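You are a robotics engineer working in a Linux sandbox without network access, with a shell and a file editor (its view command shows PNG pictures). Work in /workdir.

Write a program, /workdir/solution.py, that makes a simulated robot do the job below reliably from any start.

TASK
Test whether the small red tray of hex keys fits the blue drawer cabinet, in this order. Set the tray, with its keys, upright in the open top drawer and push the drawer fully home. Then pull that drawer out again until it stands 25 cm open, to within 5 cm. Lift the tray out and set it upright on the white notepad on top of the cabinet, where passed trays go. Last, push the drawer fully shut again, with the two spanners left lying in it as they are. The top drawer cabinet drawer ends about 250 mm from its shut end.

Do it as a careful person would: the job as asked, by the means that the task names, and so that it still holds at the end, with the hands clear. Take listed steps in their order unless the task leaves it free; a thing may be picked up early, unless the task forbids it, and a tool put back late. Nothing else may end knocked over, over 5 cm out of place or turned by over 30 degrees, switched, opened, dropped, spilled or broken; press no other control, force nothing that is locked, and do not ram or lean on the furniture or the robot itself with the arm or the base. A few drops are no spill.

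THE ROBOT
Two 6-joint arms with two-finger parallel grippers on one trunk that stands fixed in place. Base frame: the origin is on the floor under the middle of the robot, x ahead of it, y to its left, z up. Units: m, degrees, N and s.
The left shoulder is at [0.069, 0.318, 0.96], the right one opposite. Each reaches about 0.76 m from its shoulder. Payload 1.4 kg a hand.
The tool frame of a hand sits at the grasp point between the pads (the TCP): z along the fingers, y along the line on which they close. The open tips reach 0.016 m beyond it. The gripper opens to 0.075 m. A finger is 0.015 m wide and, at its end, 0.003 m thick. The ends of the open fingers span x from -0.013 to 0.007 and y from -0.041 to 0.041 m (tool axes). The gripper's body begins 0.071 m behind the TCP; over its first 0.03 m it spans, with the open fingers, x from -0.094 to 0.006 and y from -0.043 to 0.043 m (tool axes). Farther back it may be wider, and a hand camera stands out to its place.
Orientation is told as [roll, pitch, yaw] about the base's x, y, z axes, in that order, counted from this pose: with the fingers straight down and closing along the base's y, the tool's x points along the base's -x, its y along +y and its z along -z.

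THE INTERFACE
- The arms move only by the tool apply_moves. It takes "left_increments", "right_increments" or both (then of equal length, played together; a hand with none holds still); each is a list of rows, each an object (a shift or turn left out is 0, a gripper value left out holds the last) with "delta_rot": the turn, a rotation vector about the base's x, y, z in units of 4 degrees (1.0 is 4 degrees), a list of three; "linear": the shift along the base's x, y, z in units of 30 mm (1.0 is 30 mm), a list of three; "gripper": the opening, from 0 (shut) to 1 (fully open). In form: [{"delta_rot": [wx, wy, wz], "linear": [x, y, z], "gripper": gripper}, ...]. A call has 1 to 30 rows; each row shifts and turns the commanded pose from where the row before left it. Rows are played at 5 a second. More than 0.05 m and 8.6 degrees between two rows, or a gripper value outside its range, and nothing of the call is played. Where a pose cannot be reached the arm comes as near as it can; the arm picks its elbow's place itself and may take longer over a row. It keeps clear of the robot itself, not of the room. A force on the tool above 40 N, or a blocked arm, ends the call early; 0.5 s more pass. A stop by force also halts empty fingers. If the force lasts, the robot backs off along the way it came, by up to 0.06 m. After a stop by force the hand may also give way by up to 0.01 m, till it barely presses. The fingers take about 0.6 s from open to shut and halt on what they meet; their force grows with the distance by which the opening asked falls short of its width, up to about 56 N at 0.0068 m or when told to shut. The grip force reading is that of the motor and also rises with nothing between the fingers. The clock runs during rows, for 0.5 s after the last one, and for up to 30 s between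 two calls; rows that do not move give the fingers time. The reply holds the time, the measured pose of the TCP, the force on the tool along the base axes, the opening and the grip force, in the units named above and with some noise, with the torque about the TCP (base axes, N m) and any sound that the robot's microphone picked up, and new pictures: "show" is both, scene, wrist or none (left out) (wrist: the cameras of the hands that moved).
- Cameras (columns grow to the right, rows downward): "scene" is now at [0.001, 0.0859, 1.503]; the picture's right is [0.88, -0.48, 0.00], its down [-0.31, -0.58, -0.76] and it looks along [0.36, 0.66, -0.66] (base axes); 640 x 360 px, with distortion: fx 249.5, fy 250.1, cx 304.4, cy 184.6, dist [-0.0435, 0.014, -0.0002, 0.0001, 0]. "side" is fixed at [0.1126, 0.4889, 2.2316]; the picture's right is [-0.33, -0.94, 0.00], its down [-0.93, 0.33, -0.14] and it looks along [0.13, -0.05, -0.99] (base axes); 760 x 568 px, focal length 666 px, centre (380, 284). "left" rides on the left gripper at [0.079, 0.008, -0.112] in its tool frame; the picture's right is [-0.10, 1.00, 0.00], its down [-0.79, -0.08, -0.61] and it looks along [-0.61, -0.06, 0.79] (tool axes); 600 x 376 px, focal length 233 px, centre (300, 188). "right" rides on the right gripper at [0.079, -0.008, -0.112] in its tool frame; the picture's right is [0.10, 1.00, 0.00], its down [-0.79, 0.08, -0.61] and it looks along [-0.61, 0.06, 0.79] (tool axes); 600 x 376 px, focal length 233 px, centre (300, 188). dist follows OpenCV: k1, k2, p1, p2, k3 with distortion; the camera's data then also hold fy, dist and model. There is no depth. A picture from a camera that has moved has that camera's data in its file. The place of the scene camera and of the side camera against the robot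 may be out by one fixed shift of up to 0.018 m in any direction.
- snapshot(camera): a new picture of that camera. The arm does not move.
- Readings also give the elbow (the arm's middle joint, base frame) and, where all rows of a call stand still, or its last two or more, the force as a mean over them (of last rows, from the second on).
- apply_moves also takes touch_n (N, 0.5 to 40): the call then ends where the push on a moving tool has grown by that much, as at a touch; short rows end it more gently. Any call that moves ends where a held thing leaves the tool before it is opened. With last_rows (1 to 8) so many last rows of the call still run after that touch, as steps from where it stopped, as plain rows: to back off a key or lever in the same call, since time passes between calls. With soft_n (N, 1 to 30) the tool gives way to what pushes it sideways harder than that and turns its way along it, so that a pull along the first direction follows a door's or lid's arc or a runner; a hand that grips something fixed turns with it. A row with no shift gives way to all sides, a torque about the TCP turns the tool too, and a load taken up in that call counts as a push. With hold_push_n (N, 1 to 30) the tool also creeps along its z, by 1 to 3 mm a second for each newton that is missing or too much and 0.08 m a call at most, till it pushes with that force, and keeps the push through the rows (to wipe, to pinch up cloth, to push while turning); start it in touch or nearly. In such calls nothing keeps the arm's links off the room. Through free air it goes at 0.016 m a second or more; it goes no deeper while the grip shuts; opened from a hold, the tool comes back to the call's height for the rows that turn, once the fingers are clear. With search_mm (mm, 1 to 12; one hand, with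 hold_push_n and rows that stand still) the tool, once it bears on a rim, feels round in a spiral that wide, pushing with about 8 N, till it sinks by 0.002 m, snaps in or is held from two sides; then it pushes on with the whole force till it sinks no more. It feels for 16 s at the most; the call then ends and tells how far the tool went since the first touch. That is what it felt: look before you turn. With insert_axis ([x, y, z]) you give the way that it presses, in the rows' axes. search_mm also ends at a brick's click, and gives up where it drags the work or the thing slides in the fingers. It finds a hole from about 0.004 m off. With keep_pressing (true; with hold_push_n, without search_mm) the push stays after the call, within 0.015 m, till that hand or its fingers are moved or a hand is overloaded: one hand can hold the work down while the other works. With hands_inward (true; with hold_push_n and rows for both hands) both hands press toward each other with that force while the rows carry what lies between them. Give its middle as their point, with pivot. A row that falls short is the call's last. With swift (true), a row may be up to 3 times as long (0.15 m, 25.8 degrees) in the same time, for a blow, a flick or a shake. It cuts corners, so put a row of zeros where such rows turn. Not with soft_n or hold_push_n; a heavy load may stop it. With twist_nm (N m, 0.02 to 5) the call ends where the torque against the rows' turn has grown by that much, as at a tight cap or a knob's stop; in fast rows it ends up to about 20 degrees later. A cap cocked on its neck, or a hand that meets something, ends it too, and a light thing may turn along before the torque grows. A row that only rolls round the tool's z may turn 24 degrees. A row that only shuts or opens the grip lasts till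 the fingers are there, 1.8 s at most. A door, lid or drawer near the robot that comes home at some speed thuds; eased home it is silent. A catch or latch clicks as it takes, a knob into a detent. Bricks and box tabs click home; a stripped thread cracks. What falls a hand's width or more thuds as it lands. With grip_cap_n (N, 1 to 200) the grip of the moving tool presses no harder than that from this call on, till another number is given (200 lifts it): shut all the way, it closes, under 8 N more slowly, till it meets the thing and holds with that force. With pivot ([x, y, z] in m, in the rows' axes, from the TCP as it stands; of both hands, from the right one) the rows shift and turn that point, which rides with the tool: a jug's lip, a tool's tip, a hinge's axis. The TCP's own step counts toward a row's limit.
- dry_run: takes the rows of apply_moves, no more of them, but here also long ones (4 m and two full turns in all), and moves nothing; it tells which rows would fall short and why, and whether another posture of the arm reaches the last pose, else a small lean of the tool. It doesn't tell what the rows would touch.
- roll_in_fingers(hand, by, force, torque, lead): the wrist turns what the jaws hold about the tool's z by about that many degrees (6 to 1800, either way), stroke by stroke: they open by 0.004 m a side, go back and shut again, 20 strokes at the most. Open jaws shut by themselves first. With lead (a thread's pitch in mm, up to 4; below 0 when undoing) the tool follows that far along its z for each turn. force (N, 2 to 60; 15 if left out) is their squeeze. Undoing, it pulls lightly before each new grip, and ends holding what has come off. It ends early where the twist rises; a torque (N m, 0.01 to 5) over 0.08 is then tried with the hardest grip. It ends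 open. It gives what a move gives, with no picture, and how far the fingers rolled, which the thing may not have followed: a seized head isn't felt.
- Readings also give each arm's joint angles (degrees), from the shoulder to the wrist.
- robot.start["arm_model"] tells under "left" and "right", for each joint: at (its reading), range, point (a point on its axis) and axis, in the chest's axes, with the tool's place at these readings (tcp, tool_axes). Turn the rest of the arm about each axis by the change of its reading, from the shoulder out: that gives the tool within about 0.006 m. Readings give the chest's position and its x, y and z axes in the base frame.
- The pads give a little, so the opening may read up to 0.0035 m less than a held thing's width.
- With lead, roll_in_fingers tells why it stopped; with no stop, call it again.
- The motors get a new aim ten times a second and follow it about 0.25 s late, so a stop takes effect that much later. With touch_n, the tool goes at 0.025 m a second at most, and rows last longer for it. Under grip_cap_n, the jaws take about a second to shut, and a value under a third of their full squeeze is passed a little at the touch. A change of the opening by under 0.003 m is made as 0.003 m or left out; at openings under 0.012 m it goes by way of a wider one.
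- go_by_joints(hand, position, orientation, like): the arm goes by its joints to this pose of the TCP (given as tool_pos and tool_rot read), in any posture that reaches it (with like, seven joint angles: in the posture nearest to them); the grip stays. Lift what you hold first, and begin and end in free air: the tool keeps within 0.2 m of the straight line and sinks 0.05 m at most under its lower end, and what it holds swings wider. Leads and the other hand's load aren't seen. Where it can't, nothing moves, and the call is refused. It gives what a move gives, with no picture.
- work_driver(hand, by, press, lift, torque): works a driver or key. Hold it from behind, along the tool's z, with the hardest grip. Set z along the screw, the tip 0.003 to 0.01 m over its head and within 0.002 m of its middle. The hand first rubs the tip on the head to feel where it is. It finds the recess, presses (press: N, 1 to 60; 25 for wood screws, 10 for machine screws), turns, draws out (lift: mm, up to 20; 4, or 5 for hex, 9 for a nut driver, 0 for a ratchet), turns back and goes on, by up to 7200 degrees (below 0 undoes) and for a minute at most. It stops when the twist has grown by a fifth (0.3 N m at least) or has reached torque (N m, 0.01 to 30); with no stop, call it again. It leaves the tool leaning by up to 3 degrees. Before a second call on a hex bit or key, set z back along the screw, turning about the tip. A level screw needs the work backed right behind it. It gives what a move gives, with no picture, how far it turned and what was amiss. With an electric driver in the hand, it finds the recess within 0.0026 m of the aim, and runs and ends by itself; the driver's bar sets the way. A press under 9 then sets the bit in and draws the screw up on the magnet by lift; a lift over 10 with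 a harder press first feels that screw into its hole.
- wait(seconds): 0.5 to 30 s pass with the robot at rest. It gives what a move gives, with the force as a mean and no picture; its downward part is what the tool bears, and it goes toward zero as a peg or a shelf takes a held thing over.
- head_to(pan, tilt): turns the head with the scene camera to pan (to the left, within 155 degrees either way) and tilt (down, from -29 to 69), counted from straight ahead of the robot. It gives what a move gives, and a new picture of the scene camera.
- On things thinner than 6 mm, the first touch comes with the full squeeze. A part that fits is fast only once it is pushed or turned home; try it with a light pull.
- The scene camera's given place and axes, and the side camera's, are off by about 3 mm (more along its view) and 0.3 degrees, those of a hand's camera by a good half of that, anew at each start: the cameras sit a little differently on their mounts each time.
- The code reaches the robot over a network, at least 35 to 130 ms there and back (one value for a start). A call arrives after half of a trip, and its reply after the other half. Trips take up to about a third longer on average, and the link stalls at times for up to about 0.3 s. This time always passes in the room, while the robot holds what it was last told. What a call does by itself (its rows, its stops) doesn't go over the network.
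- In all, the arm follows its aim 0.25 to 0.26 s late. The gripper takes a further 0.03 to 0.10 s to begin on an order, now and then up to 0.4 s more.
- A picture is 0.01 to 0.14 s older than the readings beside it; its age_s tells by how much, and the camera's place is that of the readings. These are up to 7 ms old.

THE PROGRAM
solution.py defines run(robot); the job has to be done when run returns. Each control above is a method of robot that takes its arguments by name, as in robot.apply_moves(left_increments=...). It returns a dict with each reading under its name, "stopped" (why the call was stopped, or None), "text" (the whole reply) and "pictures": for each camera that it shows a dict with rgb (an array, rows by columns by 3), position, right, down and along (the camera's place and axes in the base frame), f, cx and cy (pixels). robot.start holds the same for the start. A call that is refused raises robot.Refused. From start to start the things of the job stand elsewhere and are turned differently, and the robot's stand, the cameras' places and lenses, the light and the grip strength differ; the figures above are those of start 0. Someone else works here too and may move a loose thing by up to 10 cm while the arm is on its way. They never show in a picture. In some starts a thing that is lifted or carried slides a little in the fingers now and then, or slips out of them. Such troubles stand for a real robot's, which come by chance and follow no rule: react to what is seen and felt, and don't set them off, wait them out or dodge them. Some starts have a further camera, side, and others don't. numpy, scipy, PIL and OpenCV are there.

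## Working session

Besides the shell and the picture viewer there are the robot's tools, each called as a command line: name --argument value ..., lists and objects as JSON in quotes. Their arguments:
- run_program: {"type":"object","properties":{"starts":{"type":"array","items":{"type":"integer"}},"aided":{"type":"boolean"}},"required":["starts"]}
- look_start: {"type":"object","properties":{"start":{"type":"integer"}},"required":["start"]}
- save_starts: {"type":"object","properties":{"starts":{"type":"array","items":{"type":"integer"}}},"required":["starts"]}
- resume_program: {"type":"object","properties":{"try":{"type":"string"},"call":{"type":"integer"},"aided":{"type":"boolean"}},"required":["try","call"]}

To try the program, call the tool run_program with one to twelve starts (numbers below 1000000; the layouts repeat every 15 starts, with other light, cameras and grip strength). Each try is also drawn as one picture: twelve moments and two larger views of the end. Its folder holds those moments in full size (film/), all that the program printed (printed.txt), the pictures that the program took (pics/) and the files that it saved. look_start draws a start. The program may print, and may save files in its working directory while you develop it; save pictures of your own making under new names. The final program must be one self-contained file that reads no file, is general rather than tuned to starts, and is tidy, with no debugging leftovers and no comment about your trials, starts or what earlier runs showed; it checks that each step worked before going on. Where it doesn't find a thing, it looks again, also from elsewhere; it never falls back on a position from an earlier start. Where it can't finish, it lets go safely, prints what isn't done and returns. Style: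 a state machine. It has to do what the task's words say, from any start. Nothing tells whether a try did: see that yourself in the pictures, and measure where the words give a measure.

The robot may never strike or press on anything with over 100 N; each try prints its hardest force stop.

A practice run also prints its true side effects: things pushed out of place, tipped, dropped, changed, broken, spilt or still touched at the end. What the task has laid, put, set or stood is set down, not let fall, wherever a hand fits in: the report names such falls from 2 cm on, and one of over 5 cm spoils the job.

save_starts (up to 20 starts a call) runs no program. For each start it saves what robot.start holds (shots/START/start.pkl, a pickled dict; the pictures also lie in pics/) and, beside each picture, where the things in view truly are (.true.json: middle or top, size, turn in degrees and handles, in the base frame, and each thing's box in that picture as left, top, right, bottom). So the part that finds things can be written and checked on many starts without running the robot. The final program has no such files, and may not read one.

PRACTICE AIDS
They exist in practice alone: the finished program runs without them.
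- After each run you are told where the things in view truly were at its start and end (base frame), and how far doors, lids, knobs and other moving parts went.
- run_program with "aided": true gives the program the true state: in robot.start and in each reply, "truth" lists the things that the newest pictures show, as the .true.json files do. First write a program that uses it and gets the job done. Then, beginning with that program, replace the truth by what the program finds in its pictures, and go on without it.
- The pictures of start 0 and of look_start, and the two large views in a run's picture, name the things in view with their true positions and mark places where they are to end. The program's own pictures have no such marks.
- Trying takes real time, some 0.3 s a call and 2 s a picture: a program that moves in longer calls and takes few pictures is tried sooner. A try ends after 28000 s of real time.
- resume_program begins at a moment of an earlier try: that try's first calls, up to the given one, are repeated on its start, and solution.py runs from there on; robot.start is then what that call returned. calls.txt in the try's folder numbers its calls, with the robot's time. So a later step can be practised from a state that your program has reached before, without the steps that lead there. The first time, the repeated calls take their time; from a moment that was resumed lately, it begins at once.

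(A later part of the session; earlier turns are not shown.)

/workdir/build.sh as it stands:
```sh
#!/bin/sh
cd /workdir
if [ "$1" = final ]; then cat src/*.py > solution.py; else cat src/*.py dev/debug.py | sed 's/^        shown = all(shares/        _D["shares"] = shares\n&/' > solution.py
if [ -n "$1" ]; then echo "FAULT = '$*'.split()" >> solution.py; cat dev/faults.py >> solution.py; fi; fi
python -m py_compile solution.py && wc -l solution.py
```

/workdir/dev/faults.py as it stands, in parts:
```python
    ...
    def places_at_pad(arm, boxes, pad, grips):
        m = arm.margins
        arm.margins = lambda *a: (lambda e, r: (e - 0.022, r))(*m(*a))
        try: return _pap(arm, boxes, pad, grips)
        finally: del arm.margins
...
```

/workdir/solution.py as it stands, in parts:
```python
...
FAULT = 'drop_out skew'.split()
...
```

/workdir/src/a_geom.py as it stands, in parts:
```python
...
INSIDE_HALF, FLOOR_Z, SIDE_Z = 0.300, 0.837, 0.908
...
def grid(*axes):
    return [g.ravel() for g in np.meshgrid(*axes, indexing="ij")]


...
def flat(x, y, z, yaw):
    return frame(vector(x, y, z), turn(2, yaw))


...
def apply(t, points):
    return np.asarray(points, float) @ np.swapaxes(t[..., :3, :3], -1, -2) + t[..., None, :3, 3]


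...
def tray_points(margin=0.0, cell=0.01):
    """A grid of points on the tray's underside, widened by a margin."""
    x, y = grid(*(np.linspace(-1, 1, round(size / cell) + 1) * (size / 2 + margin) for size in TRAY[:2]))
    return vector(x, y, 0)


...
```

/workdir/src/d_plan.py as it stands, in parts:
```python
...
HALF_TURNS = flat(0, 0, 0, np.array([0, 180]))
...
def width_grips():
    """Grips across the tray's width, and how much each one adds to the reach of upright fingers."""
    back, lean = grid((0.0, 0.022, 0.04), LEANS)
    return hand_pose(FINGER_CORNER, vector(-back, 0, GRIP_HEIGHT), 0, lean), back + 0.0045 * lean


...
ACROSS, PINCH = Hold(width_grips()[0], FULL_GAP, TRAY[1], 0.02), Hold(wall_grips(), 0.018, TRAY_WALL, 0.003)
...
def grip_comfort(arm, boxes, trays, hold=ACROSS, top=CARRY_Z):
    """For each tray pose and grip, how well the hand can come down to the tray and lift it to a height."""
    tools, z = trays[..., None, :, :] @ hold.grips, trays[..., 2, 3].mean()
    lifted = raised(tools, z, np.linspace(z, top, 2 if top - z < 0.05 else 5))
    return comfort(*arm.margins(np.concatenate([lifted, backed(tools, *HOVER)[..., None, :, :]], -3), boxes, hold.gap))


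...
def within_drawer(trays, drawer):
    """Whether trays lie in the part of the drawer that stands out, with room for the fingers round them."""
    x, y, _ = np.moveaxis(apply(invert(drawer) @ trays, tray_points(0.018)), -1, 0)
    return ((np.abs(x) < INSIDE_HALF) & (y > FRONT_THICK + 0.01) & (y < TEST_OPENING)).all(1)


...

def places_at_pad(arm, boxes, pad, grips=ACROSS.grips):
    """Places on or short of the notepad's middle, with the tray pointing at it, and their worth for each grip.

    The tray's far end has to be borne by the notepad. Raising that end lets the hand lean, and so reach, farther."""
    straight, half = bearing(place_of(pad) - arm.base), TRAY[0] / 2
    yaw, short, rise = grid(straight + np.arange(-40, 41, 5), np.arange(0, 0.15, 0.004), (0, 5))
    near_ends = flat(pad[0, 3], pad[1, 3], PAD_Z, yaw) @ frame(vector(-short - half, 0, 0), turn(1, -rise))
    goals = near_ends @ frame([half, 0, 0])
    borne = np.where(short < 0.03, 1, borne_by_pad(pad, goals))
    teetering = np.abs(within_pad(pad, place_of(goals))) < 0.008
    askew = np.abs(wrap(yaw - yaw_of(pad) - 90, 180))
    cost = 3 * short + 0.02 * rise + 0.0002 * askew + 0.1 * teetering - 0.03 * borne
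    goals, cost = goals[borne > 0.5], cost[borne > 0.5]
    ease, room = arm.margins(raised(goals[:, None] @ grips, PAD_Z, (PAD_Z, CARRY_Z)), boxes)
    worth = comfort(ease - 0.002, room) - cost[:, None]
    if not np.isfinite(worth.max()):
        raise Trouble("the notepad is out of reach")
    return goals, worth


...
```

```bash
cd /workdir && cat src/a_geom.py src/b_kin.py
```

```text
"""Tests whether the tray of hex keys fits the top drawer, then sets it on the notepad."""
import collections
import contextlib
import enum
import functools
import itertools

import cv2
import numpy as np
from scipy import ndimage
from scipy.optimize import linprog
from scipy.sparse.csgraph import dijkstra
from scipy.spatial.transform import Rotation

# Sizes in metres. The cabinet's frame lies on the floor under the middle of its front, with x to the right
# and y into the cabinet. The frames of the tray and the notepad lie in the middle of their undersides.
TOP_Z, RIM_Z, BEAM_Z = 0.960, 0.9696, 0.931
HALF_WIDTH, DEPTH, RIM = 0.3408, 0.4565, 0.008
FRONT_HALF, FRONT_THICK, FRONT_Z = 0.3145, 0.0127, (0.824, 0.9305)
RAIL_HALF, RAIL_OUT, RAIL_Z = 0.292, 0.036, (0.9037, 0.9278)
INSIDE_HALF, FLOOR_Z, SIDE_Z = 0.300, 0.837, 0.908
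TRAVEL, TEST_OPENING = 0.375, 0.25
TRAY, TRAY_WALL = np.array([0.120, 0.064, 0.018]), 0.004
PAD, BINDING = np.array([0.105, 0.148, 0.008]), 0.0216
PAD_Z = TOP_Z + PAD[2]

UP = np.array([0.0, 0.0, 1.0])
FINGERS_DOWN = np.diag([-1.0, 1.0, -1.0])


class Trouble(Exception):
    """A step cannot be carried out as things stand."""


# ---------------------------------------------------------------------------------------------------------
# Geometry. Angles are in degrees, poses are 4 x 4 matrices, and most functions take arrays of them.
# ---------------------------------------------------------------------------------------------------------
def length(v):
    return np.linalg.norm(v, axis=-1)


def unit(v):
    return v / np.maximum(length(v), 1e-12)[..., None]


def dot(a, b):
    return (a * b).sum(-1)


def wrap(angle, period=360.0):
    return (angle + period / 2) % period - period / 2


def grid(*axes):
    return [g.ravel() for g in np.meshgrid(*axes, indexing="ij")]


def vector(x, y, z):
    return np.stack(np.broadcast_arrays(x, y, z), -1).astype(float)


def turn(axis, degrees):
    a = np.radians(np.asarray(degrees, float))
    i, j = (axis + 1) % 3, (axis + 2) % 3
    m = np.zeros(a.shape + (3, 3))
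    m[..., axis, axis] = 1
    m[..., i, i] = m[..., j, j] = np.cos(a)
    m[..., j, i], m[..., i, j] = np.sin(a), -np.sin(a)
    return m


def frame(position=(0, 0, 0), rotation=np.eye(3)):
    position, rotation = np.asarray(position, float), np.asarray(rotation, float)
    t = np.zeros(np.broadcast_shapes(position.shape[:-1], rotation.shape[:-2]) + (4, 4))
    t[..., :3, :3], t[..., :3, 3], t[..., 3, 3] = rotation, position, 1
    return t


def flat(x, y, z, yaw):
    return frame(vector(x, y, z), turn(2, yaw))


def invert(t):
    r = np.swapaxes(t[..., :3, :3], -1, -2)
    return frame(-(r @ t[..., :3, 3:])[..., 0], r)


def apply(t, points):
    return np.asarray(points, float) @ np.swapaxes(t[..., :3, :3], -1, -2) + t[..., None, :3, 3]


def place_of(t):
    return t[..., :3, 3]


def shifted(t, shift):
    return frame(place_of(t) + shift, t[..., :3, :3])


def bearing(v):
    return np.degrees(np.arctan2(v[..., 1], v[..., 0]))


def yaw_of(t):
    return bearing(t[..., :3, 0])


def tilt_of(t):
    return np.degrees(np.arccos(np.clip(t[..., 2, 2], -1, 1)))


def levelled(t, z):
    return flat(t[0, 3], t[1, 3], z, yaw_of(t))


def at_height(t, z):
    return shifted(t, (z - t[2, 3]) * UP)


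def rotation_between(a, b):
    """The rotation vector, in base axes, that turns frame a into frame b."""
    return Rotation.from_matrix(b[..., :3, :3] @ np.swapaxes(a[..., :3, :3], -1, -2)).as_rotvec(degrees=True)


def blend(a, b, count):
    """Frames along the straight way from a to b, both included."""
    f = np.linspace(0, 1, count)[:, None]
    return frame(place_of(a) + f * (place_of(b) - place_of(a)),
                 Rotation.from_rotvec(f * rotation_between(a, b), degrees=True).as_matrix() @ a[:3, :3])


class Box:
    def __init__(self, pose, low, high, colour="", part=""):
        self.pose, self.colour, self.part = pose, colour, part
        self.low, self.high = np.minimum(low, high).astype(float), np.maximum(low, high).astype(float)

    def distance(self, points):
        middle = place_of(self.pose) @ self.pose[:3, :3] + (self.low + self.high) / 2
        local = self.pose[:3, :3].T @ points.reshape(-1, 3).T - middle[:, None]
        d = np.abs(local) - (self.high - self.low)[:, None] / 2
        return (np.sqrt((np.maximum(d, 0) ** 2).sum(0)) + np.minimum(d.max(0), 0)).reshape(points.shape[:-1])

    def hit(self, origin, rays):
        """The distance along each ray to the box, infinite where it is missed."""
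        start = (origin - place_of(self.pose)) @ self.pose[:3, :3]
        d = rays @ self.pose[:3, :3]
        d = np.where(np.abs(d) < 1e-9, 1e-9, d)
        a, b = (self.low - start) / d, (self.high - start) / d
        near, far = np.minimum(a, b).max(-1), np.maximum(a, b).min(-1)
        return np.where((near < far) & (near > 0), near, np.inf)


def distance_to(boxes, points):
    return np.min([box.distance(points) for box in boxes], axis=0)


def cabinet_boxes(pose):
    w = HALF_WIDTH
    shapes = [([-w, 0, BEAM_Z], [w, DEPTH, TOP_Z - 1e-4], "blue"),
              ([-w + RIM, RIM, BEAM_Z + 0.01], [w - RIM, DEPTH - RIM, TOP_Z], "dark"),
              ([-w, DEPTH - RIM, BEAM_Z], [w, DEPTH, RIM_Z], "blue"),
              ([-w, 0, BEAM_Z], [w, RIM, RIM_Z], "blue"),
              ([-w, 0, 0], [w, DEPTH, FRONT_Z[0] - 0.003], "blue"),
              ([-RAIL_HALF, -RAIL_OUT, 0], [RAIL_HALF, 0, FRONT_Z[0] - 0.005], "mixed")]
    for s in (-1, 1):
        shapes += [([s * w, 0, BEAM_Z], [s * (w - RIM), DEPTH, RIM_Z], "blue"),
                   ([s * w, 0, 0], [s * (FRONT_HALF + 0.003), DEPTH, BEAM_Z], "blue")]
    return [Box(pose, *shape, "cabinet") for shape in shapes]


def drawer_boxes(pose):
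    w, sheet = INSIDE_HALF, 0.004
    shapes = [([-FRONT_HALF, 0, FRONT_Z[0]], [FRONT_HALF, FRONT_THICK, FRONT_Z[1]], "blue"),
              ([-RAIL_HALF, -RAIL_OUT, RAIL_Z[1] - sheet], [RAIL_HALF, 0, RAIL_Z[1]], "metal"),
              ([-RAIL_HALF, -RAIL_OUT, RAIL_Z[0]], [RAIL_HALF, sheet - RAIL_OUT, RAIL_Z[1]], "metal"),
              ([-w, FRONT_THICK, FRONT_Z[0] + sheet], [w, 0.42, FLOOR_Z], "dark"),
              ([-w, FRONT_THICK, FLOOR_Z], [w, FRONT_THICK + sheet, SIDE_Z], "dark"),
              ([-w, 0.39, FLOOR_Z], [w, 0.42, BEAM_Z], "mixed")]
    shapes += [([s * w, FRONT_THICK, FRONT_Z[0] + sheet], [s * (w + sheet), 0.42, SIDE_Z], "dark") for s in (-1, 1)]
    return [Box(pose, *shape, "drawer") for shape in shapes]


def tray_boxes(pose):
    return [Box(pose, TRAY * [-0.5, -0.5, 0], TRAY * [0.5, 0.5, 1], "red", "tray")]


def tray_points(margin=0.0, cell=0.01):
    """A grid of points on the tray's underside, widened by a margin."""
    x, y = grid(*(np.linspace(-1, 1, round(size / cell) + 1) * (size / 2 + margin) for size in TRAY[:2]))
    return vector(x, y, 0)


def pad_boxes(pose):
    x, y, z = PAD * [0.5, 0.5, 1]
    return [Box(pose, [-x, -y, 0], [x, y - BINDING, z], "white", "pad"),
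            Box(pose, [-x, y - BINDING, 0], [x, y, z], "red", "pad")]


def room_boxes(cabinet):
    """Space beside and behind the cabinet that is left to walls, benches and what stands on them."""
    return [Box(cabinet, [HALF_WIDTH + 0.01, -0.15, 0], [1.5, 0.6, 0.92]),
            Box(cabinet, [HALF_WIDTH + 0.09, 0.25, 0], [1.5, 0.6, 1.06]),
            Box(cabinet, [-1.5, -0.6, 0], [-HALF_WIDTH - 0.02, 0.6, 2]),
            Box(cabinet, [-1.5, DEPTH + 0.02, 0], [1.5, 1, 2])]


def rim_boxes(drawer):
    """Space round the drawer's walls, so that no part of a hand that reaches into it hangs down outside."""
    return [Box(drawer, [INSIDE_HALF, -0.1, SIDE_Z - 0.1], [INSIDE_HALF + 0.1, TRAVEL, SIDE_Z]),
            Box(drawer, [-FRONT_HALF, -0.1, SIDE_Z - 0.1], [FRONT_HALF, 0, RAIL_Z[1]])]


SHAPES = {"cabinet": cabinet_boxes, "drawer": drawer_boxes, "tray": tray_boxes, "pad": pad_boxes}


# ---------------------------------------------------------------------------------------------------------
# The arms
# ---------------------------------------------------------------------------------------------------------
UPPER_ARM, FOREARM, FOREARM_BEND, HAND_LINK = 0.264, 0.25224, 13.76, 0.074
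WRIST_TO_TCP = np.array([0.044, 0.0, 0.1663])
FULL_GAP = 0.075
FINGER_CORNER, FINGER_END = np.array([0.007, 0.0, 0.016]), np.array([-0.002, 0.0, 0.016])
HAND_BALLS = np.array([[0.086, 0.009, -0.1215, 0.0145], [0.086, -0.009, -0.1215, 0.0145], [0.05, 0, -0.1215, 0.008],
                       [0.015, 0, -0.1215, 0.008], [-0.088, 0, -0.108, 0.018], [-0.044, 0, -0.12, 0.032],
                       [-0.044, 0, -0.15, 0.032], [-0.044, 0, -0.18, 0.034]])
TRUNK = [Box(np.eye(4), [-0.07, -0.41, 0.0], [0.17, 0.41, 0.90]),
         Box(np.eye(4), [-0.07, -0.04, 0.0], [0.01, 0.04, 1.6]),
         Box(np.eye(4), [-0.12, -0.13, 1.42], [0.12, 0.13, 1.7])]
FOLDED = np.array([0.0, -45.0, 115.0, 70.0, 0.0, 0.0])
FOLDS = np.array([FOLDED[1:4], (-15, 95, 45), (5, 70, 30), (10, 90, -10), (45, 45, 10)])
FRICTION = np.array([0.18, 0.56, 0.32, 0.27, 0.25, 0.25])
SAG_LOADED, SAG_EMPTY = 5.0, 2.5


def finger_points(gap, side):
    """Points on the edges of one finger, in the tool frame, from its end to its root."""
    points = []
    for f in (0.0, 0.15, 0.3, 0.5, 0.75, 1.0):
        for x, thickening in ((FINGER_CORNER[0], 0.024), (-0.011 - 0.08 * f, 0.01)):
            points += [[x, side * (gap / 2 + y), FINGER_END[2] - 0.082 * f] for y in (0, 0.003 + thickening * f)]
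    return np.array(points)


def palm_points(gap):
    """Points on the gripper's body, with the fingers' carriages that slide out of it."""
    half = max(0.05, gap / 2 + 0.035)
    return np.array(list(itertools.product((-0.094, -0.044, 0.006), (-half, -0.025, 0.025, half), (-0.071, -0.1))))


def hand_pose(point, at, heading, lean, roll=0.0):
    """The tool with one of its points at a place, leaning from straight down toward a heading, then rolled."""
    return frame(at, turn(2, heading) @ turn(1, -np.asarray(lean)) @ FINGERS_DOWN @ turn(2, roll)) @ frame(-point)


def backed(tool, back, up=0.0):
    return shifted(tool, up * UP - back * tool[..., :3, 2])


class Kinematics:
    """Six angles, counted alike for both arms: swing, shoulder, elbow, wrist pitch, wrist yaw and roll."""

    def __init__(self, start, side):
        model = start["arm_model"][side]
        ranges = np.array([ends for ends in model["range"] if ends[1] > ends[0]])
        signs = [-1, 1, 1, 1, -1, -1] if side == "left" else 1
        self.limits = np.sort((ranges.T - [0, 0, 0, 0, 90, 0]) * signs, axis=0)
        self.limits[0, 2] = FOREARM_BEND + 6
        swing, shoulder = np.add(model["point"][:2], start["chest position"])
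        self.base = np.array([swing[0], swing[1], shoulder[2]])
        self.offset = length((shoulder - swing)[:2])
        self.error = np.zeros(6)

    def chain(self, q):
        """The tool's frame, the shoulder, elbow and wrist, and the wrist's outer motor."""
        swing, shoulder, elbow, pitch, yaw, roll = np.moveaxis(np.radians(q)[..., None], -2, 0)
        out = np.cos(swing) * [1, 0, 0] + np.sin(swing) * [0, 1, 0]

        def along(angle):
            return np.sin(angle) * out + np.cos(angle) * UP

        joints = [self.base + self.offset * out]
        joints.append(joints[0] + UPPER_ARM * along(shoulder))
        joints.append(joints[1] + FOREARM * along(shoulder + elbow - np.radians(FOREARM_BEND)))
        link, axis = along(shoulder + elbow + pitch), along(shoulder + elbow + pitch + np.pi / 2)
        z = np.cos(yaw) * link - np.sin(yaw) * np.cross(UP, out)
        x = np.cos(roll) * axis + np.sin(roll) * np.cross(z, axis)
        axes = np.stack([x, np.cross(z, x), z], -1)
        centre = joints[2] + HAND_LINK * link
        return frame(centre + axes @ WRIST_TO_TCP, axes), joints, centre - 0.06 * axis - 0.015 * link

    def forward(self, q):
        return self.chain(q)[0]

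    def solve(self, tool):
        """The angles for a tool frame, and how much farther the arm could stretch there."""
        centre = place_of(tool) - tool[..., :3, :3] @ WRIST_TO_TCP - self.base
        out = unit(centre * [1, 1, 0])
        x, z = tool[..., :3, 0], tool[..., :3, 2]
        link = wrap(np.arctan2(dot(z, out), z[..., 2]) - 0.75 * np.pi, 2 * np.pi) + 0.75 * np.pi
        axis = np.cos(link)[..., None] * out - np.sin(link)[..., None] * UP
        r = dot(centre, out) - self.offset - HAND_LINK * np.sin(link)
        h = centre[..., 2] - HAND_LINK * np.cos(link)
        bend = np.arccos(np.clip((r * r + h * h - UPPER_ARM ** 2 - FOREARM ** 2) / (2 * UPPER_ARM * FOREARM), -1, 1))
        shoulder = np.arctan2(r, h) - np.arctan2(FOREARM * np.sin(bend), UPPER_ARM + FOREARM * np.cos(bend))
        elbow = bend + np.radians(FOREARM_BEND)
        q = np.stack([np.arctan2(out[..., 1], out[..., 0]), shoulder, elbow, link - shoulder - elbow,
                      -np.arcsin(np.clip(dot(z, np.cross(UP, out)), -1, 1)),
                      np.arctan2(dot(x, np.cross(z, axis)), dot(x, axis))], -1)
        return np.degrees(q), UPPER_ARM + FOREARM - np.hypot(r, h)

    def inverse(self, tool):
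        return self.solve(tool)[0]

    def ease(self, tool):
        """How far a tool frame lies within reach, in metres of stretch; a degree of joint range counts 2 mm."""
        q, stretch = self.solve(tool)
        low, high = self.limits[0] + self.error.clip(min=0), self.limits[1] + self.error.clip(max=0)
        spare = np.minimum(q - low, high - q).min(-1)
        return np.where(stretch < 0, stretch - 0.015, np.minimum(stretch, 0.002 * spare))

    def balls(self, q, gap, finger_ends=True):
        """The centres and radii of balls that stand for the arm; the ends of the fingers may be left out."""
        tool, (shoulder, elbow, wrist), motor = self.chain(q)
        corners = np.vstack([finger_points(gap, s)[0 if finger_ends else 12:] for s in (1, -1)] + [palm_points(gap)])
        links = [motor] + [elbow + f * (wrist - elbow) for f in np.linspace(0, 1, 6)]
        links += [elbow + f * (shoulder - elbow) for f in (0.2, 0.4, 0.6)]
        centres = np.concatenate([apply(tool, np.vstack([corners, HAND_BALLS[:, :3]])), np.stack(links, -2)], -2)
        return centres, np.concatenate([np.zeros(len(corners)), HAND_BALLS[:, 3], np.full(len(links), 0.042)])

    def clearance(self, q, boxes, gap=FULL_GAP, finger_ends=True):
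        centres, radii = self.balls(q, gap, finger_ends)
        return (distance_to(boxes, centres) - radii).min(-1)

    def margins(self, tools, boxes, gap=FULL_GAP):
        """Ease and clearance for each of some sequences of tool frames, at the worst of the sequence."""
        ease = self.ease(tools).min(-1)
        room = np.where(ease > 0, np.inf, -1.0).ravel()
        for stage in np.swapaxes(tools.reshape(len(room), -1, 4, 4), 0, 1):
            free = np.flatnonzero(room > 0)
            for some in np.split(free, range(200, len(free), 200)):
                room[some] = np.minimum(room[some], self.clearance(self.inverse(stage[some]), boxes, gap, False))
        return ease, room.reshape(ease.shape)

    def route(self, start, goal, boxes, gap):
        """The shortest way from posture to posture that keeps clear of the boxes, through a few likely ones."""
        ends = np.array([start, goal])
        nodes = [start, goal]
        for tool, (back, up) in itertools.product(self.forward(ends), itertools.product((0, .025, .08), (0, .06, .12))):
            if back + up > 0 and self.ease(backed(tool, back, up)) > 0.003:
                nodes.append(self.inverse(backed(tool, back, up)))
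        for swing, fold, end in itertools.product(np.linspace(start[0], goal[0], 3), FOLDS, ends):
            nodes.append([swing, *fold, *end[4:]])
        nodes = np.array(nodes)
        costs = length((nodes[:, None] - nodes) * [1.3, 1.3, 1, 0.7, 0.5, 0.3]) + 5
        at_ends = self.clearance(ends, boxes, gap) - 0.003
        ways = {}
        while True:
            previous = dijkstra(costs, indices=1, return_predecessors=True)[1]
            if previous[0] < 0:
                raise Trouble("there is no free way for the arm")
            legs = [(0, previous[0])]
            while legs[-1][1] != 1:
                legs.append((legs[-1][1], previous[legs[-1][1]]))
            for a, b in set(legs) - set(ways):
                way = ways[a, b] = np.linspace(nodes[a], nodes[b], int(np.abs(nodes[a] - nodes[b]).max() / 2) + 2)
                away = np.maximum(np.abs(way[:, None] - ends).max(-1) - 8, 0)
                wanted = np.minimum((at_ends + 0.0007 * away).min(-1), 0.03)
                if (self.clearance(way, boxes, gap) < wanted).any():
                    costs[a, b] = costs[b, a] = np.inf
            if all(np.isfinite(costs[leg]) for leg in legs):
                return np.vstack([ways[leg] for leg in legs])


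class Arm(Kinematics):
    """Moves one arm. Postures are the true ones: the readings plus the error that the hand camera has shown."""

    def __init__(self, robot, side):
        super().__init__(robot.start, side)
        self.robot, self.side, self.reply = robot, side, robot.start
        self.aim, self.gap_asked, self.lead = self.read_pose, self.gap, np.zeros(6)

    def reading(self, name):
        return self.reply[f"{self.side}_{name}"]

    @property
    def read_pose(self):
        rotation = Rotation.from_euler("xyz", self.reading("tool_rot"), degrees=True).as_matrix()
        return frame(self.reading("tool_pos"), rotation @ FINGERS_DOWN)

    @property
    def gap(self):
        return self.reading("finger_gap")

    @property
    def gripping(self):
        return self.gap_asked == 0 and self.gap > 0.001

    @property
    def q(self):
        return self.inverse(self.read_pose) + self.error

    @property
    def pose(self):
        return self.forward(self.q)

    def play(self, aims):
        """Plays one call of rows through these commanded frames."""
        frames = np.concatenate([self.aim[None], aims])
        shifts, turns = np.diff(place_of(frames), axis=0) / 0.03, rotation_between(frames[:-1], frames[1:]) / 4
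        rows = [{"linear": shift.tolist(), "delta_rot": spin.tolist(), "gripper": min(self.gap_asked / FULL_GAP, 1)}
                for shift, spin in zip(shifts, turns)]
        self.reply = self.robot.apply_moves(**{self.side + "_increments": rows})
        self.aim = aims[-1]
        self.check_followed(within=0.07)

    def check_followed(self, within):
        stopped = self.reply["stopped"]
        if stopped or length(place_of(self.read_pose) - place_of(self.aim)) > within:
            self.rest()
            raise Trouble(f"the {self.side} arm did not get there: {stopped or 'it fell short'}")

    def rest(self):
        """Commands the pose that the arm has, so that it presses on nothing and its command is known again."""
        self.aim, self.lead = self.read_pose, np.zeros(6)
        self.reply = self.robot.go_by_joints(hand=self.side, position=self.reading("tool_pos"),
                                             orientation=self.reading("tool_rot"), like=self.reading("joint angles"))

    def follow(self, path, speed, correcting=False):
        """Goes along postures, easing in and out, at a top speed in m/s."""
        path = np.vstack([self.q, path])
        frames = self.forward(path)
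        steps = np.maximum(length(np.diff(place_of(frames), axis=0)),
                           0.005 * length(rotation_between(frames[:-1], frames[1:])))
        covered = np.concatenate([[0], np.cumsum(steps + 1e-9)])
        count = int(covered[-1] / (0.2 * speed) * np.pi / 2) + 2
        calls = -(-count // 29)
        t = (1 - np.cos(np.linspace(0, np.pi, -(-count // calls) + 1)[1:])) / 2
        most_sag = SAG_LOADED if self.gripping else SAG_EMPTY if correcting and covered[-1] < 0.015 else 0
        for call in range(calls):
            at = np.concatenate([[call], call + t, [call + 1]]) / calls * covered[-1]
            postures = np.transpose([np.interp(at, covered, joint) for joint in path.T])
            self.play(self.aims_for(postures, most_sag))

    def aims_for(self, postures, most_sag):
        """Commands that lead each joint by its friction, the way that it moves, and by what a load bends it."""
        beyond = self.inverse(self.aim) - self.inverse(self.read_pose) - self.lead
        sag, commands = np.clip(beyond, -most_sag, most_sag), []
        for before, posture in zip(postures, postures[1:]):
            self.lead = np.clip(self.lead + 5 * (posture - before), -FRICTION, FRICTION)
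            beyond = beyond + np.clip(sag - beyond, -1.5, 1.5)
            commands.append(posture - self.error + self.lead + beyond)
        return self.forward(np.clip(commands, *self.limits))

    def glide(self, *targets, speed=0.08, correcting=False):
        """Goes in straight lines through tool frames."""
        frames = np.concatenate([blend(a, b, 12)[1:] for a, b in zip((self.pose,) + targets, targets)])
        if self.ease(frames).min() < min(self.ease(self.pose) - 0.002, -0.004):
            raise Trouble("the way is out of the arm's reach")
        self.follow(self.inverse(frames), speed, correcting)

    def settle(self, target, within=0.0018):
        """Goes to a tool frame and corrects what the soft joints leave over. They are least sure of the height."""
        for _ in range(4):
            miss = (place_of(self.pose) - place_of(target)) * [1, 1, 0.5]
            if length(miss) < within and length(rotation_between(self.pose, target)) < 1.5:
                break
            self.glide(target, speed=0.06, correcting=True)

    def press_on(self, step, most):
        """Moves the command on in steps for as long as the hand follows. The soft joints keep the push gentle."""
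        for _ in range(most):
            before = place_of(self.pose)
            self.play(blend(self.aim, shifted(self.aim, step), 5)[1:])
            if dot(place_of(self.pose) - before, unit(step)) < 0.25 * length(step):
                return

    def travel(self, goal, boxes):
        self.follow(self.route(self.q, goal, boxes, self.gap), speed=0.17)
        self.check_followed(within=0.03)

    def set_gap(self, gap):
        self.gap_asked = gap
        self.play(np.array([self.aim] * 4))
```

```bash
cd /workdir && cat src/c_see.py; cat dev/faults.py; cat dev/lg.sh
```

```text
# ---------------------------------------------------------------------------------------------------------
# Seeing: the things are coloured boxes. Templates find them, then their outlines are fitted to the pictures.
# ---------------------------------------------------------------------------------------------------------
EDGE_STEP = {"red": 3.5, "blue": 3.5, "white": 12.0}
SHARE_SHOWN = {"cabinet": 0.7, "drawer": 0.55, "pad": 0.7, "tray": 0.7}


def camera_pose(picture):
    axes = np.column_stack([picture["right"], picture["down"], picture["along"]])
    return frame(picture["position"], Rotation.from_matrix(axes).as_matrix())


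class View:
    """One picture, its colour maps and its camera."""

    def __init__(self, picture):
        self.pose = camera_pose(picture)
        self.focal = np.array([picture["f"], picture.get("fy", picture["f"])])
        self.centre = np.array([picture["cx"], picture["cy"]]) - 0.5
        self.dist = np.zeros(5) if picture.get("dist") is None else np.array(picture["dist"], float)
        rgb = picture["rgb"].astype(np.float32)
        self.size = np.array(rgb.shape[1::-1])
        shares = (rgb + 8) / (rgb.mean(2, keepdims=True) + 8)
        rgb /= np.median(shares[np.ptp(shares, axis=2) <= np.percentile(np.ptp(shares, axis=2), 60)], axis=0)
        r, g, b = rgb.transpose(2, 0, 1)
        self.maps = {"red": np.maximum(r - g, 0), "blue": np.maximum(b - r, 0), "white": rgb.min(2)}
        r, g, b = cv2.GaussianBlur(rgb, (0, 0), 0.8).transpose(2, 0, 1)
        self.light = (r + g + b) / 3
        self.red = (r - np.maximum(g, b)) / (r + g + 30) > 0.14
        self.blue = (b - r) / (b + r + 30) > 0.14
        self.hidden = np.zeros(self.light.shape, np.uint8)

    def edge_distances(self):
        """For each colour and eight directions, how far each pixel is from where the colour ends that way."""
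        distances = []
        for name, step in EDGE_STEP.items():
            smooth = cv2.GaussianBlur(self.maps[name], (0, 0), 1.2)
            fall = np.int16(-100 / step * np.stack(np.gradient(smooth)[::-1], -1))
            edges, heading = cv2.Canny(fall[..., 0].copy(), fall[..., 1].copy(), 70, 130, L2gradient=True), bearing(fall)
            for direction in range(0, 360, 45):
                elsewhere = (edges == 0) | (np.abs(wrap(heading - direction)) > 35)
                distances.append(cv2.distanceTransform(np.uint8(elsewhere), cv2.DIST_L2, 3))
        return np.where(ndimage.binary_erosion(self.hidden == 0), distances, np.nan)

    def bend(self, xy):
        k1, k2, p1, p2, k3 = self.dist
        x, y = xy[..., 0], xy[..., 1]
        r2 = np.minimum(x * x + y * y, 4.0)
        g = 1 + r2 * (k1 + r2 * (k2 + r2 * k3))
        return np.stack([x * g + 2 * p1 * x * y + p2 * (r2 + 2 * x * x),
                         y * g + p1 * (r2 + 2 * y * y) + 2 * p2 * x * y], -1)

    def project(self, points, pose=None):
        local = apply(invert(self.pose if pose is None else pose), points)
        return self.bend(local[..., :2] / np.maximum(local[..., 2:], 1e-4)) * self.focal + self.centre

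    def rays(self, pixels):
        xy = seen = (pixels - self.centre) / self.focal
        for _ in range(8):
            xy = xy + seen - self.bend(xy)
        return unit(vector(xy[..., 0], xy[..., 1], 1) @ self.pose[:3, :3].T)

    @staticmethod
    def sample(image, pixels, order=1):
        return ndimage.map_coordinates(image, [pixels[..., 1], pixels[..., 0]], order=order, output=np.float32)

    def shows(self, pixels):
        return ((pixels > 2) & (pixels < self.size - 3)).all(-1) & (self.sample(self.hidden, pixels, 0) == 0)

    def hide(self, points, margin):
        """Marks the convex shape of these points, and some pixels round it, as covered by the robot."""
        points = points[apply(invert(self.pose), points)[:, 2] > 0.01]
        if len(points):
            hull = cv2.convexHull(np.clip(self.project(points), -5000, 5000).astype(np.int32))
            cv2.fillConvexPoly(self.hidden, hull, 1)
            cv2.polylines(self.hidden, [hull], True, 1, 2 * int(margin))

    def cast(self, boxes, rays):
        """How far each ray goes, and the colour that it meets."""
        distances = np.array([box.hit(place_of(self.pose), rays) for box in boxes])
        nearest = distances.min(0)
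        return nearest, np.where(np.isfinite(nearest), np.array([box.colour for box in boxes])[distances.argmin(0)], "")


class Plan:
    """A view laid flat on a level rectangle, as seen from above."""

    def __init__(self, view, pose, xs, ys, z, cell, boxes=()):
        self.view, self.pose, self.z, self.cell = view, pose, z, cell
        self.x, self.y = np.meshgrid(np.arange(*xs, cell), np.arange(*ys, cell), indexing="ij")
        points = apply(pose, vector(self.x, self.y, z).reshape(-1, 3))
        self.pixels = view.project(points).reshape(self.x.shape + (2,))
        self.seen = view.shows(self.pixels)
        if boxes:
            sight = points - place_of(view.pose)
            self.seen &= (view.cast(boxes, unit(sight))[0] > length(sight) - 0.005).reshape(self.x.shape)

    def of(self, image):
        return self.view.sample(image.astype(np.float32), self.pixels) * self.seen

    def match(self, layers, reach, yaws):
        """The best score and pose of a template. Each layer pairs a map with the template's weights at x and y."""
        steps = np.arange(-int(reach / self.cell), int(reach / self.cell) + 1) * self.cell
        points = vector(*np.meshgrid(steps, steps, indexing="ij"), 0)
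        best = (-np.inf, None)
        for yaw in yaws:
            x, y, _ = np.moveaxis(points @ turn(2, yaw), -1, 0)
            score = sum(cv2.filter2D(np.float32(image), -1, np.float32(weights(x, y)), borderType=cv2.BORDER_CONSTANT)
                        for image, weights in layers)
            at = np.unravel_index(score.argmax(), score.shape)
            if score[at] > best[0]:
                best = (score[at], self.pose @ flat(self.x[at], self.y[at], 0, yaw))
        return best


def band(x, y, size, inner, outer):
    """Weights that sum to one, between two distances outside the edge of a centred rectangle."""
    outside = np.maximum(np.abs(x) - size[0] / 2, np.abs(y) - size[1] / 2)
    inside = (outside > inner) & (outside <= outer)
    return inside / inside.sum()


def search_cabinet(view):
    """The cabinet's top is a rectangle with a blue border and no blue within. Its front faces the robot."""
    plan = Plan(view, np.eye(4), (-0.6, 1.4), (-1.4, 1.4), (TOP_Z + RIM_Z) / 2, 0.008)
    blue, size = ndimage.maximum_filter(plan.of(view.blue), 3), (2 * HALF_WIDTH, DEPTH)
    score, pose = plan.match([(blue, lambda x, y: band(x, y, size, -0.012, 0) - band(x, y, size, -0.08, -0.035))],
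                             0.43, range(0, 180, 2))
    if score < 0.4:
        return None
    return pose @ flat(0, 0, 0, 0 if invert(pose)[1, 3] < 0 else 180) @ frame([0, -DEPTH / 2, 0])


def search_opening(view, cabinet):
    """The opening at which the drawer best explains where the picture is blue; None if its way is not in view."""
    plan = Plan(view, cabinet, (-FRONT_HALF, FRONT_HALF), (-TRAVEL - 0.1, 0.02), FRONT_Z[1], 0.006)
    if plan.seen[:, plan.y[0] > -TEST_OPENING - 0.02].all(1).mean() < 0.1:
        return None
    pixels = plan.pixels[::4][plan.seen[::4]]
    rays, blue = view.rays(pixels), view.sample(view.blue.astype(np.uint8), pixels, 0) > 0

    def score(opening):
        colour = view.cast(cabinet_boxes(cabinet) + drawer_boxes(cabinet @ frame([0, -opening, 0])), rays)[1]
        plain = np.isin(colour, ("dark", "metal", ""))
        return np.where(blue, 1, -1)[colour == "blue"].sum() + np.where(blue, -1, 0.05)[plain].sum()

    return max(np.arange(0, TRAVEL + 0.001, 0.005), key=score)


def search_pad(view, cabinet):
    """A white rectangle with a red binding at one end. Red on the white may be the tray."""
    plan = Plan(view, cabinet, (-HALF_WIDTH, HALF_WIDTH), (0, DEPTH), PAD_Z, 0.003)
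    if not plan.seen.any():
        return None
    mat, red = np.median(plan.of(view.light)[plan.seen]), plan.of(view.red)
    white = plan.of((view.light > 1.4 * mat + 35) & ~view.red & ~view.blue)

    def sheet(x, y):
        return band(x, y + BINDING / 2, PAD[:2] - [0, BINDING], -1, 0)

    def binding(x, y):
        return band(x, y - (PAD[1] - BINDING) / 2, (PAD[0], BINDING), -1, 0)

    score, pose = plan.match([(white, lambda x, y: sheet(x, y) - 0.3 * binding(x, y) - band(x, y, PAD, 0.004, 0.014)),
                              (red, lambda x, y: 0.4 * sheet(x, y) + 0.3 * binding(x, y))], 0.11, range(0, 360, 4))
    return shifted(pose, TOP_Z * UP) if score > 0.55 else None


def search_tray(view, cabinet, boxes):
    """A red rectangle, other than the notepad's binding, on the drawer's floor, the cabinet's top or the notepad."""
    found, pads = [], [box for box in boxes if box.part == "pad"]
    solid = cv2.morphologyEx(view.red.astype(np.uint8), cv2.MORPH_CLOSE, np.ones((7, 7), np.uint8))
    rows, columns = np.nonzero(solid)
    on_binding = view.cast(boxes, view.rays(np.column_stack([columns, rows])))[1] == "red"
    solid[rows[on_binding], columns[on_binding]] = 0
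    for z, half, ys in ((TOP_Z, HALF_WIDTH, (-0.02, DEPTH)), (FLOOR_Z, INSIDE_HALF, (-TRAVEL, 0.1))):
        plan = Plan(view, cabinet, (-half, half), ys, z + 0.012, 0.003, boxes)
        score, pose = plan.match([(plan.of(solid), lambda x, y: band(x, y, TRAY, -1, 0) - band(x, y, TRAY, 0.008, 0.02))],
                                 0.1, range(0, 180, 4))
        found.append((score, shifted(pose, z * UP)))
    score, pose = max(found, key=lambda pair: pair[0])
    if pads and distance_to(pads, place_of(pose)) < 0.01:
        sight = place_of(pose) - place_of(view.pose)
        pose = shifted(pose, PAD[2] * sight / sight[2])
    return pose if score > 0.45 else None


def keys_show(view, tray):
    """Whether dark keys break up the tray's red, as they do only while it is upright and holds them."""
    red = view.sample(view.maps["red"], view.project(apply(tray, tray_points(-0.012) + 0.016 * UP)))
    return np.percentile(red, 10) < 0.85 * np.percentile(red, 90)


def clutter_map(view, drawer, boxes):
    """A function that tells, for points, how likely something lies on the drawer's floor there."""
    plan = Plan(view, drawer, (-INSIDE_HALF, INSIDE_HALF), (0, TRAVEL), FLOOR_Z + 0.005, 0.004, boxes)
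    light = cv2.medianBlur(view.light, 3)
    busy = plan.of(np.abs(view.light - cv2.medianBlur(np.uint8(np.clip(light, 0, 255)), 15)) > 6 + 0.12 * light)
    inner = ndimage.binary_erosion(plan.seen, iterations=3)
    likely = np.where(inner, ndimage.gaussian_filter(busy * inner, 2), 0.02)

    def at(points):
        cells = (apply(invert(drawer), points)[..., :2] + [INSIDE_HALF, 0]) / plan.cell
        return ndimage.map_coordinates(likely, np.moveaxis(cells, -1, 0), order=1, mode="nearest")

    return at


def outline(view, boxes):
    """Visible points where red, white or blue ends: the points, their parts, colours and outward pixel normals."""
    points, tangents, corners, radii, parts = [], [], [], [], []
    for box, axis, a, b in itertools.product(boxes, range(3), (-1, 1), (-1, 1)):
        size, (i, j) = box.high - box.low, ((axis + 1) % 3, (axis + 2) % 3)
        count = max(2, int(size[axis] / (0.003 if box.part in ("tray", "pad") else 0.008)))
        f = np.zeros((count, 3))
        f[:, axis], f[:, i], f[:, j] = np.linspace(-0.9, 0.9, count), a, b
        points.append(apply(box.pose, (box.low + box.high + f * size) / 2))
        tangents += [box.pose[:3, axis]] * count
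        corners += [box.pose[:3, [i, j]].T] * count
        radii += [0 if box.part != "tray" else 0.005 if axis == 2 else 0.003 if f[0, 2] < 0 else 0.0015] * count
        parts += [box.part] * count
    points = np.vstack(points)
    lowest = np.where(np.array(parts) == "cabinet", BEAM_Z, FRONT_Z[0]) - 0.001
    keep = (points[:, 2] > lowest) & view.shows(view.project(points))
    points, tangents, corners, radii, parts = (np.array(a)[keep] for a in (points, tangents, corners, radii, parts))
    sight = points - place_of(view.pose)
    across = unit(np.cross(sight, tangents))
    (depth_a, side_a), (depth_b, side_b), (_, far_a), (_, far_b) = (
        view.cast(boxes, unit(sight) + s * across) for s in (3e-4, -3e-4, 2 / view.focal[0], -2 / view.focal[0]))
    usable = np.abs(np.minimum(depth_a, depth_b) - length(sight)) < np.where(parts == "tray", 0.007, 0.003)
    usable &= (side_a != side_b) & (side_a == far_a) & (side_b == far_b) & (side_a != "mixed") & (side_b != "mixed")
    colours = np.full(len(points), "", "U5")
    for name in ("blue", "white", "red"):
        colours[usable & ((side_a == name) | (side_b == name))] = name
    across *= np.where(side_b == colours, 1, -1)[:, None]
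    points -= across * (radii * (np.abs(dot(corners, across[:, None])).sum(1) - 1))[:, None]
    normals = unit(view.project(points + 1e-4 * across) - view.project(points))
    return tuple(a[colours != ""] for a in (points, parts, colours, normals))


def rough_fit(view, pixels, motions, colours, normals, weights, caps):
    """The likeliest change of the unknowns that lays an outline on edges, found by ever narrower random trials.

    The unknowns have a spread of one, and motions tells how each of them moves each of the outline's pixels."""
    chosen = np.linspace(0, 1, 200) * weights.sum()
    chosen = np.minimum(np.searchsorted(np.cumsum(weights), chosen), len(pixels) - 1)
    kinds = 8 * (colours[chosen, None] == list(EDGE_STEP)).argmax(1) + np.int32(np.round(bearing(normals[chosen]) / 45)) % 8
    _, sizes, ways = np.linalg.svd(motions[chosen].reshape(-1, motions.shape[-1]), full_matrices=False)
    ways = ways[:max(2, np.sum(sizes > np.sqrt(len(chosen))))]
    random, mean, cov = np.random.default_rng(0), np.zeros(len(ways)), 2 * np.eye(len(ways))
    for cap in caps:
        trials = random.multivariate_normal(mean, cov, 2000)
        at = pixels[chosen] + np.moveaxis(motions[chosen] @ (trials @ ways).T, -1, 0)
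        columns, rows = np.moveaxis(np.clip(at + 0.5, 0, view.size - 1).astype(int), -1, 0)
        misses = np.nan_to_num(np.minimum(view.edge_distances[kinds, rows, columns] / cap, 1), nan=0.6)
        best = trials[np.argsort(2 * weights.sum() * misses.mean(1) + dot(trials, trials))[:60]]
        mean, cov = best.mean(0), 1.5 * np.cov(best.T)
    return best[0] @ ways


def find_edges(view, pixels, colours, normals, reach):
    """Where each colour really ends along its normal, within reach pixels; NaN where it does not."""
    steps = np.arange(-reach - 2, reach + 2.01, 0.25)
    lines = pixels[:, None] + steps[:, None] * normals[:, None]
    levels = np.zeros(lines.shape[:2], np.float32)
    for name in set(colours):
        levels[colours == name] = view.sample(view.maps[name], lines[colours == name]) / EDGE_STEP[name]
    fall = -4 * ndimage.gaussian_filter1d(levels, 3.2, axis=1, order=1)
    best = (fall * np.exp(-0.5 * (steps / reach) ** 2)).argmax(1)
    rows = np.arange(len(best))
    good = (fall[rows, best] > 1) & view.shows(lines[rows, best]) & (np.abs(steps[best]) <= reach)
    return np.where(good[:, None], lines[rows, best], np.nan)


class Belief:
    """One Gaussian over where the things are and by how much the cameras and the working arm's readings are off.

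    Each entry has six numbers: a shift and a turn from its anchor frame, or an angle for each joint."""

    NAMES = ("cabinet", "drawer", "tray", "pad", "head", "lens", "offsets", "play")
    PLAY = np.array([0.25, 0.5, 0.5, 0.7, 0.6, 0.6])

    def __init__(self):
        self.slots = {name: slice(6 * i, 6 * i + 6) for i, name in enumerate(self.NAMES)}
        self.mean, self.cov = np.zeros(6 * len(self.NAMES)), np.zeros((6 * len(self.NAMES),) * 2)
        self.anchors, self.former = {}, {}
        self.arm, self.holding, self.last_q = None, False, FOLDED
        self.loosen("head", [0.01, 0.01, 0.007, 0.3, 0.3, 0.3])
        self.loosen("lens", [0.001, 0.001, 0.0015, 0.2, 0.2, 0.2])
        self.loosen("offsets", [1.0, 1.2, 1.2, 2.5, 2.2, 2.5])
        self.loosen("play", self.PLAY)
        self.mean[self.slots["offsets"]] = [0, 0.6, -0.4, 1.0, 0, 0]

    def loosen(self, name, spread):
        self.cov[self.slots[name], self.slots[name]] += np.diag(np.square(spread))

    def put(self, name, anchor, spread):
        """Starts afresh with a thing: the drawer's anchor is in the cabinet's frame, a held tray's in the tool's."""
        slot = self.slots[name]
        self.anchors[name], self.mean[slot], self.cov[slot], self.cov[:, slot] = anchor, 0, 0, 0
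        self.loosen(name, spread)

    def forget(self, name):
        """Takes a thing out of the belief, and notes where it was last believed to be."""
        if name in self.anchors:
            self.former[name] = self.pose(name)
            del self.anchors[name]

    def deviation(self, name, x):
        values = x[self.slots[name]]
        return frame(values[:3], Rotation.from_rotvec(values[3:], degrees=True).as_matrix())

    def arm_error(self, x):
        return x[self.slots["offsets"]] + x[self.slots["play"]]

    def tool(self, x):
        return self.arm.forward(self.arm.q - self.arm.error + self.arm_error(x))

    def pose(self, name, x=None):
        x = self.mean if x is None else x
        pose = self.anchors[name] @ self.deviation(name, x)
        if name == "drawer":
            return self.pose("cabinet", x) @ pose
        return self.tool(x) @ pose if name == "tray" and self.holding else pose

    def boxes(self, *names, x=None):
        return [box for name in names or SHAPES if name in self.anchors for box in SHAPES[name](self.pose(name, x))]

    def head_camera(self, given, x):
        error = self.deviation("head", x)
        return shifted(given, place_of(error)) @ frame(rotation=error[:3, :3])

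    def note_motion(self):
        """The play and sag of the joints change as the arm moves, so what was known of them fades."""
        kept = 0.95 * np.exp(-np.abs(self.arm.q - self.last_q).max() / 40)
        slot, self.last_q = self.slots["play"], self.arm.q
        self.mean[slot] *= kept
        self.cov[slot] *= kept
        self.cov[:, slot] *= kept
        self.loosen("play", self.PLAY * np.sqrt(1 - kept ** 2))

    def fit(self, view, camera, needed):
        """Fits the outlines to a view whose pose is camera(x), if it shows the needed parts. Tells whether it does."""
        values, vectors = np.linalg.eigh(self.cov)
        root = (vectors * np.sqrt(np.abs(values)))[:, values > 1e-10]
        z = np.zeros(root.shape[1])
        for reach in (None, 6, 4, 3, 2):
            x = self.mean + root @ z
            view.pose = camera(x)
            points, parts, colours, normals = outline(view, self.boxes(x=x))
            if len(points) < 10:
                return False
            groups = {str(name): parts == name for name in set(parts)}
            weights = sum(group * min(1, 25 / group.sum()) for group in groups.values())
            local = {name: apply(invert(self.pose(name, x)), points[group]) for name, group in groups.items()}

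            def project(x):
                moved = np.zeros(points.shape)
                for name, group in groups.items():
                    moved[group] = apply(self.pose(name, x), local[name])
                return view.project(moved, camera(x))

            pixels = project(x)
            motions = np.stack([project(x + 0.01 * way) - pixels for way in root.T], -1) / 0.01
            if reach is None:
                z = rough_fit(view, pixels, motions, colours, normals, weights, (24, 16, 12, 8, 6, 4, 3))
                continue
            noise = reach / 4 + 0.0005 * view.focal[0] / length(points - place_of(view.pose))
            misses = dot(pixels - find_edges(view, pixels, colours, normals, reach), normals) / noise
            slopes = (motions * normals[..., None]).sum(1) / noise[:, None]
            weights, misses = weights * np.isfinite(misses), np.nan_to_num(misses, nan=99)
            change, left = np.zeros(len(z)), misses
            for _ in range(6):
                weighted = slopes.T * weights / (1 + left ** 2)
                information = np.eye(len(z)) + weighted @ slopes
                change = -np.linalg.solve(information, weighted @ misses + z)
                left = misses + slopes @ change
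            z = z + change
        shares = {name: np.mean(np.abs(left[group]) < 1.5) for name, group in groups.items() if group.sum() >= 15}
        shown = all(shares.get(name, 0) > SHARE_SHOWN[name] for name in needed) and shares.get("cabinet", 1) > 0.5
        if shown:
            self.mean, self.cov = self.mean + root @ z, root @ np.linalg.solve(information, root.T)
        view.pose = camera(self.mean)
        return shown



# ---- fault injection (practice only) ----
_F = {'n': 0}
def _once(k):
    if k in _F: return False
    _F[k] = 1; return True
if 'far' in FAULT:
    _pap = places_at_pad
    def places_at_pad(arm, boxes, pad, grips):
        m = arm.margins
        arm.margins = lambda *a: (lambda e, r: (e - 0.022, r))(*m(*a))
        try: return _pap(arm, boxes, pad, grips)
        finally: del arm.margins
if 'nohead' in FAULT:
    _sv = Job.surveys
    def _surveys(s):
        for i, v in enumerate(_sv(s)):
            if i >= 2 or s.clutter is None: yield v
    Job.surveys = _surveys
if 'moved' in FAULT:
    _tk = Job.take
    def _take(s, grip, *a):
        _F['n'] += 1
        if _F['n'] == 1: s.lay_tray(shifted(s.belief.pose('tray'), s.belief.pose('cabinet')[:3, :3] @ [-0.05, -0.03, 0]), 0.002, 1)
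        if s.tested and _once('pad'): s.belief.put('pad', shifted(s.belief.pose('pad'), s.belief.pose('cabinet')[:3, :3] @ [0.07, -0.02, 0]), [.002, .002, 0, 0, 0, 1])
        return _tk(s, grip, *a)
    Job.take = _take
if 'skew' in FAULT:
    _ps = plan_stowing
    def plan_stowing(arm, boxes, tray, drawer, clutter):
        grips = width_grips()[0]
        x, y, yaw = grid(np.arange(0.0, 0.25, 0.015), np.arange(0.06, 0.2, 0.015), np.arange(0, 360, 10))
        spots = drawer @ flat(x, y, FLOOR_Z, yaw)
        off = np.abs(wrap(yaw_of(spots) - bearing(place_of(spots) - arm.base)))
        spots = spots[(off > 40) & (off < 100) & within_drawer(spots, drawer)]
        here = grip_comfort(arm, boxes, tray @ HALF_TURNS, grips)
        if not np.isfinite(here).any(): return None
        busy = clutter(apply(spots, tray_points(0.015))).mean(1); spots = spots[busy < busy.min() + .02]
        there = grip_comfort(arm, boxes, spots, grips)
        sc = here[:, None] + there - 3 * (there + width_grips()[1]).max(1, initial=0)[:, None]
        return first_carry(arm, boxes, sc, tray, spots, grips)
for _f in FAULT:
    if _f.startswith('drop'):
        _ho = Job.hold_over
        def _hold(s, place, grip, f=_f):
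            if f == 'drop_in' and not s.tested and length((place_of(place) - place_of(s.belief.pose('tray')))[:2]) > .1 and _once(f): frac = 1
            elif f == 'drop_edge' and length((place_of(place) - place_of(s.belief.pose('tray')))[:2]) > .1 and _once(f):
                c = invert(s.belief.pose('cabinet')); a, b = (c @ s.belief.pose('tray'))[1, 3], (c @ place)[1, 3]; frac = (a - .03) / (a - b)
            elif f == 'drop_out' and s.tested and _once(f): frac = .45
            elif f == 'drop_pad' and s.tested and length((place_of(place) - place_of(s.belief.pose('tray')))[:2]) > .1 and _once(f): frac = .8
            else: return _ho(s, place, grip)
            s.arm.glide(blend(s.arm.pose, place @ grip, 101)[int(100 * frac)]); _log('FAULT', f)
            s.arm.set_gap(FULL_GAP); s.arm.set_gap(0.0)
            return _ho(s, place, grip)
        Job.hold_over = _hold
#!/bin/sh
# lg.sh RUN [from] [to] [pattern]
grep -v TEXT /workdir/runs/$1*/log.txt | awk -v a=${2:-0} -v b=${3:-99999} '{t=$0; sub(/^\[ */,"",t); t=t+0; if (t>=a && t<=b) print}' | grep -E "${4:-.}" | sed -e 's/\.0\b//g' -e "s/[',]//g" -e 's/stopped in //' -e 's/^\[ */[/' -e 's/   */ /g' | cut -c1-${W:-210}
```

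```bash
cd /workdir && python - <<'E'
import re
s=open('dev/faults.py').read()
s=s.replace("def places_at_pad(arm, boxes, pad, grips):","def places_at_pad(arm, boxes, pad, grips=ACROSS.grips):")
a=s.index("if 'skew' in FAULT:"); b=s.index("for _f in FAULT:")
s=s[:a]+'''if 'skew' in FAULT:
    _pid = places_in_drawer
    def places_in_drawer(arm, boxes, drawer, clutter):
        x, y, yaw = grid(np.arange(-0.24, 0.25, 0.015), np.arange(0.06, 0.2, 0.015), np.arange(0, 360, 10))
        spots = drawer @ flat(x, y, FLOOR_Z, yaw)
        spots = spots[within_drawer(spots, drawer)]
        busy = clutter(apply(spots, tray_points(0.015))).mean(1); spots = spots[busy < busy.min() + .02]
        there = grip_comfort(arm, boxes, spots)
        both = np.maximum(there, grip_comfort(arm, boxes, spots @ HALF_TURNS[1]))
        reach = np.where(np.isfinite(both), width_grips()[1], 0).max(1)
        return spots, there - 3 * reach[:, None]
'''+s[b:]
open('dev/faults.py','w').write(s)
E
./build.sh
```

```text
1640 solution.py
```

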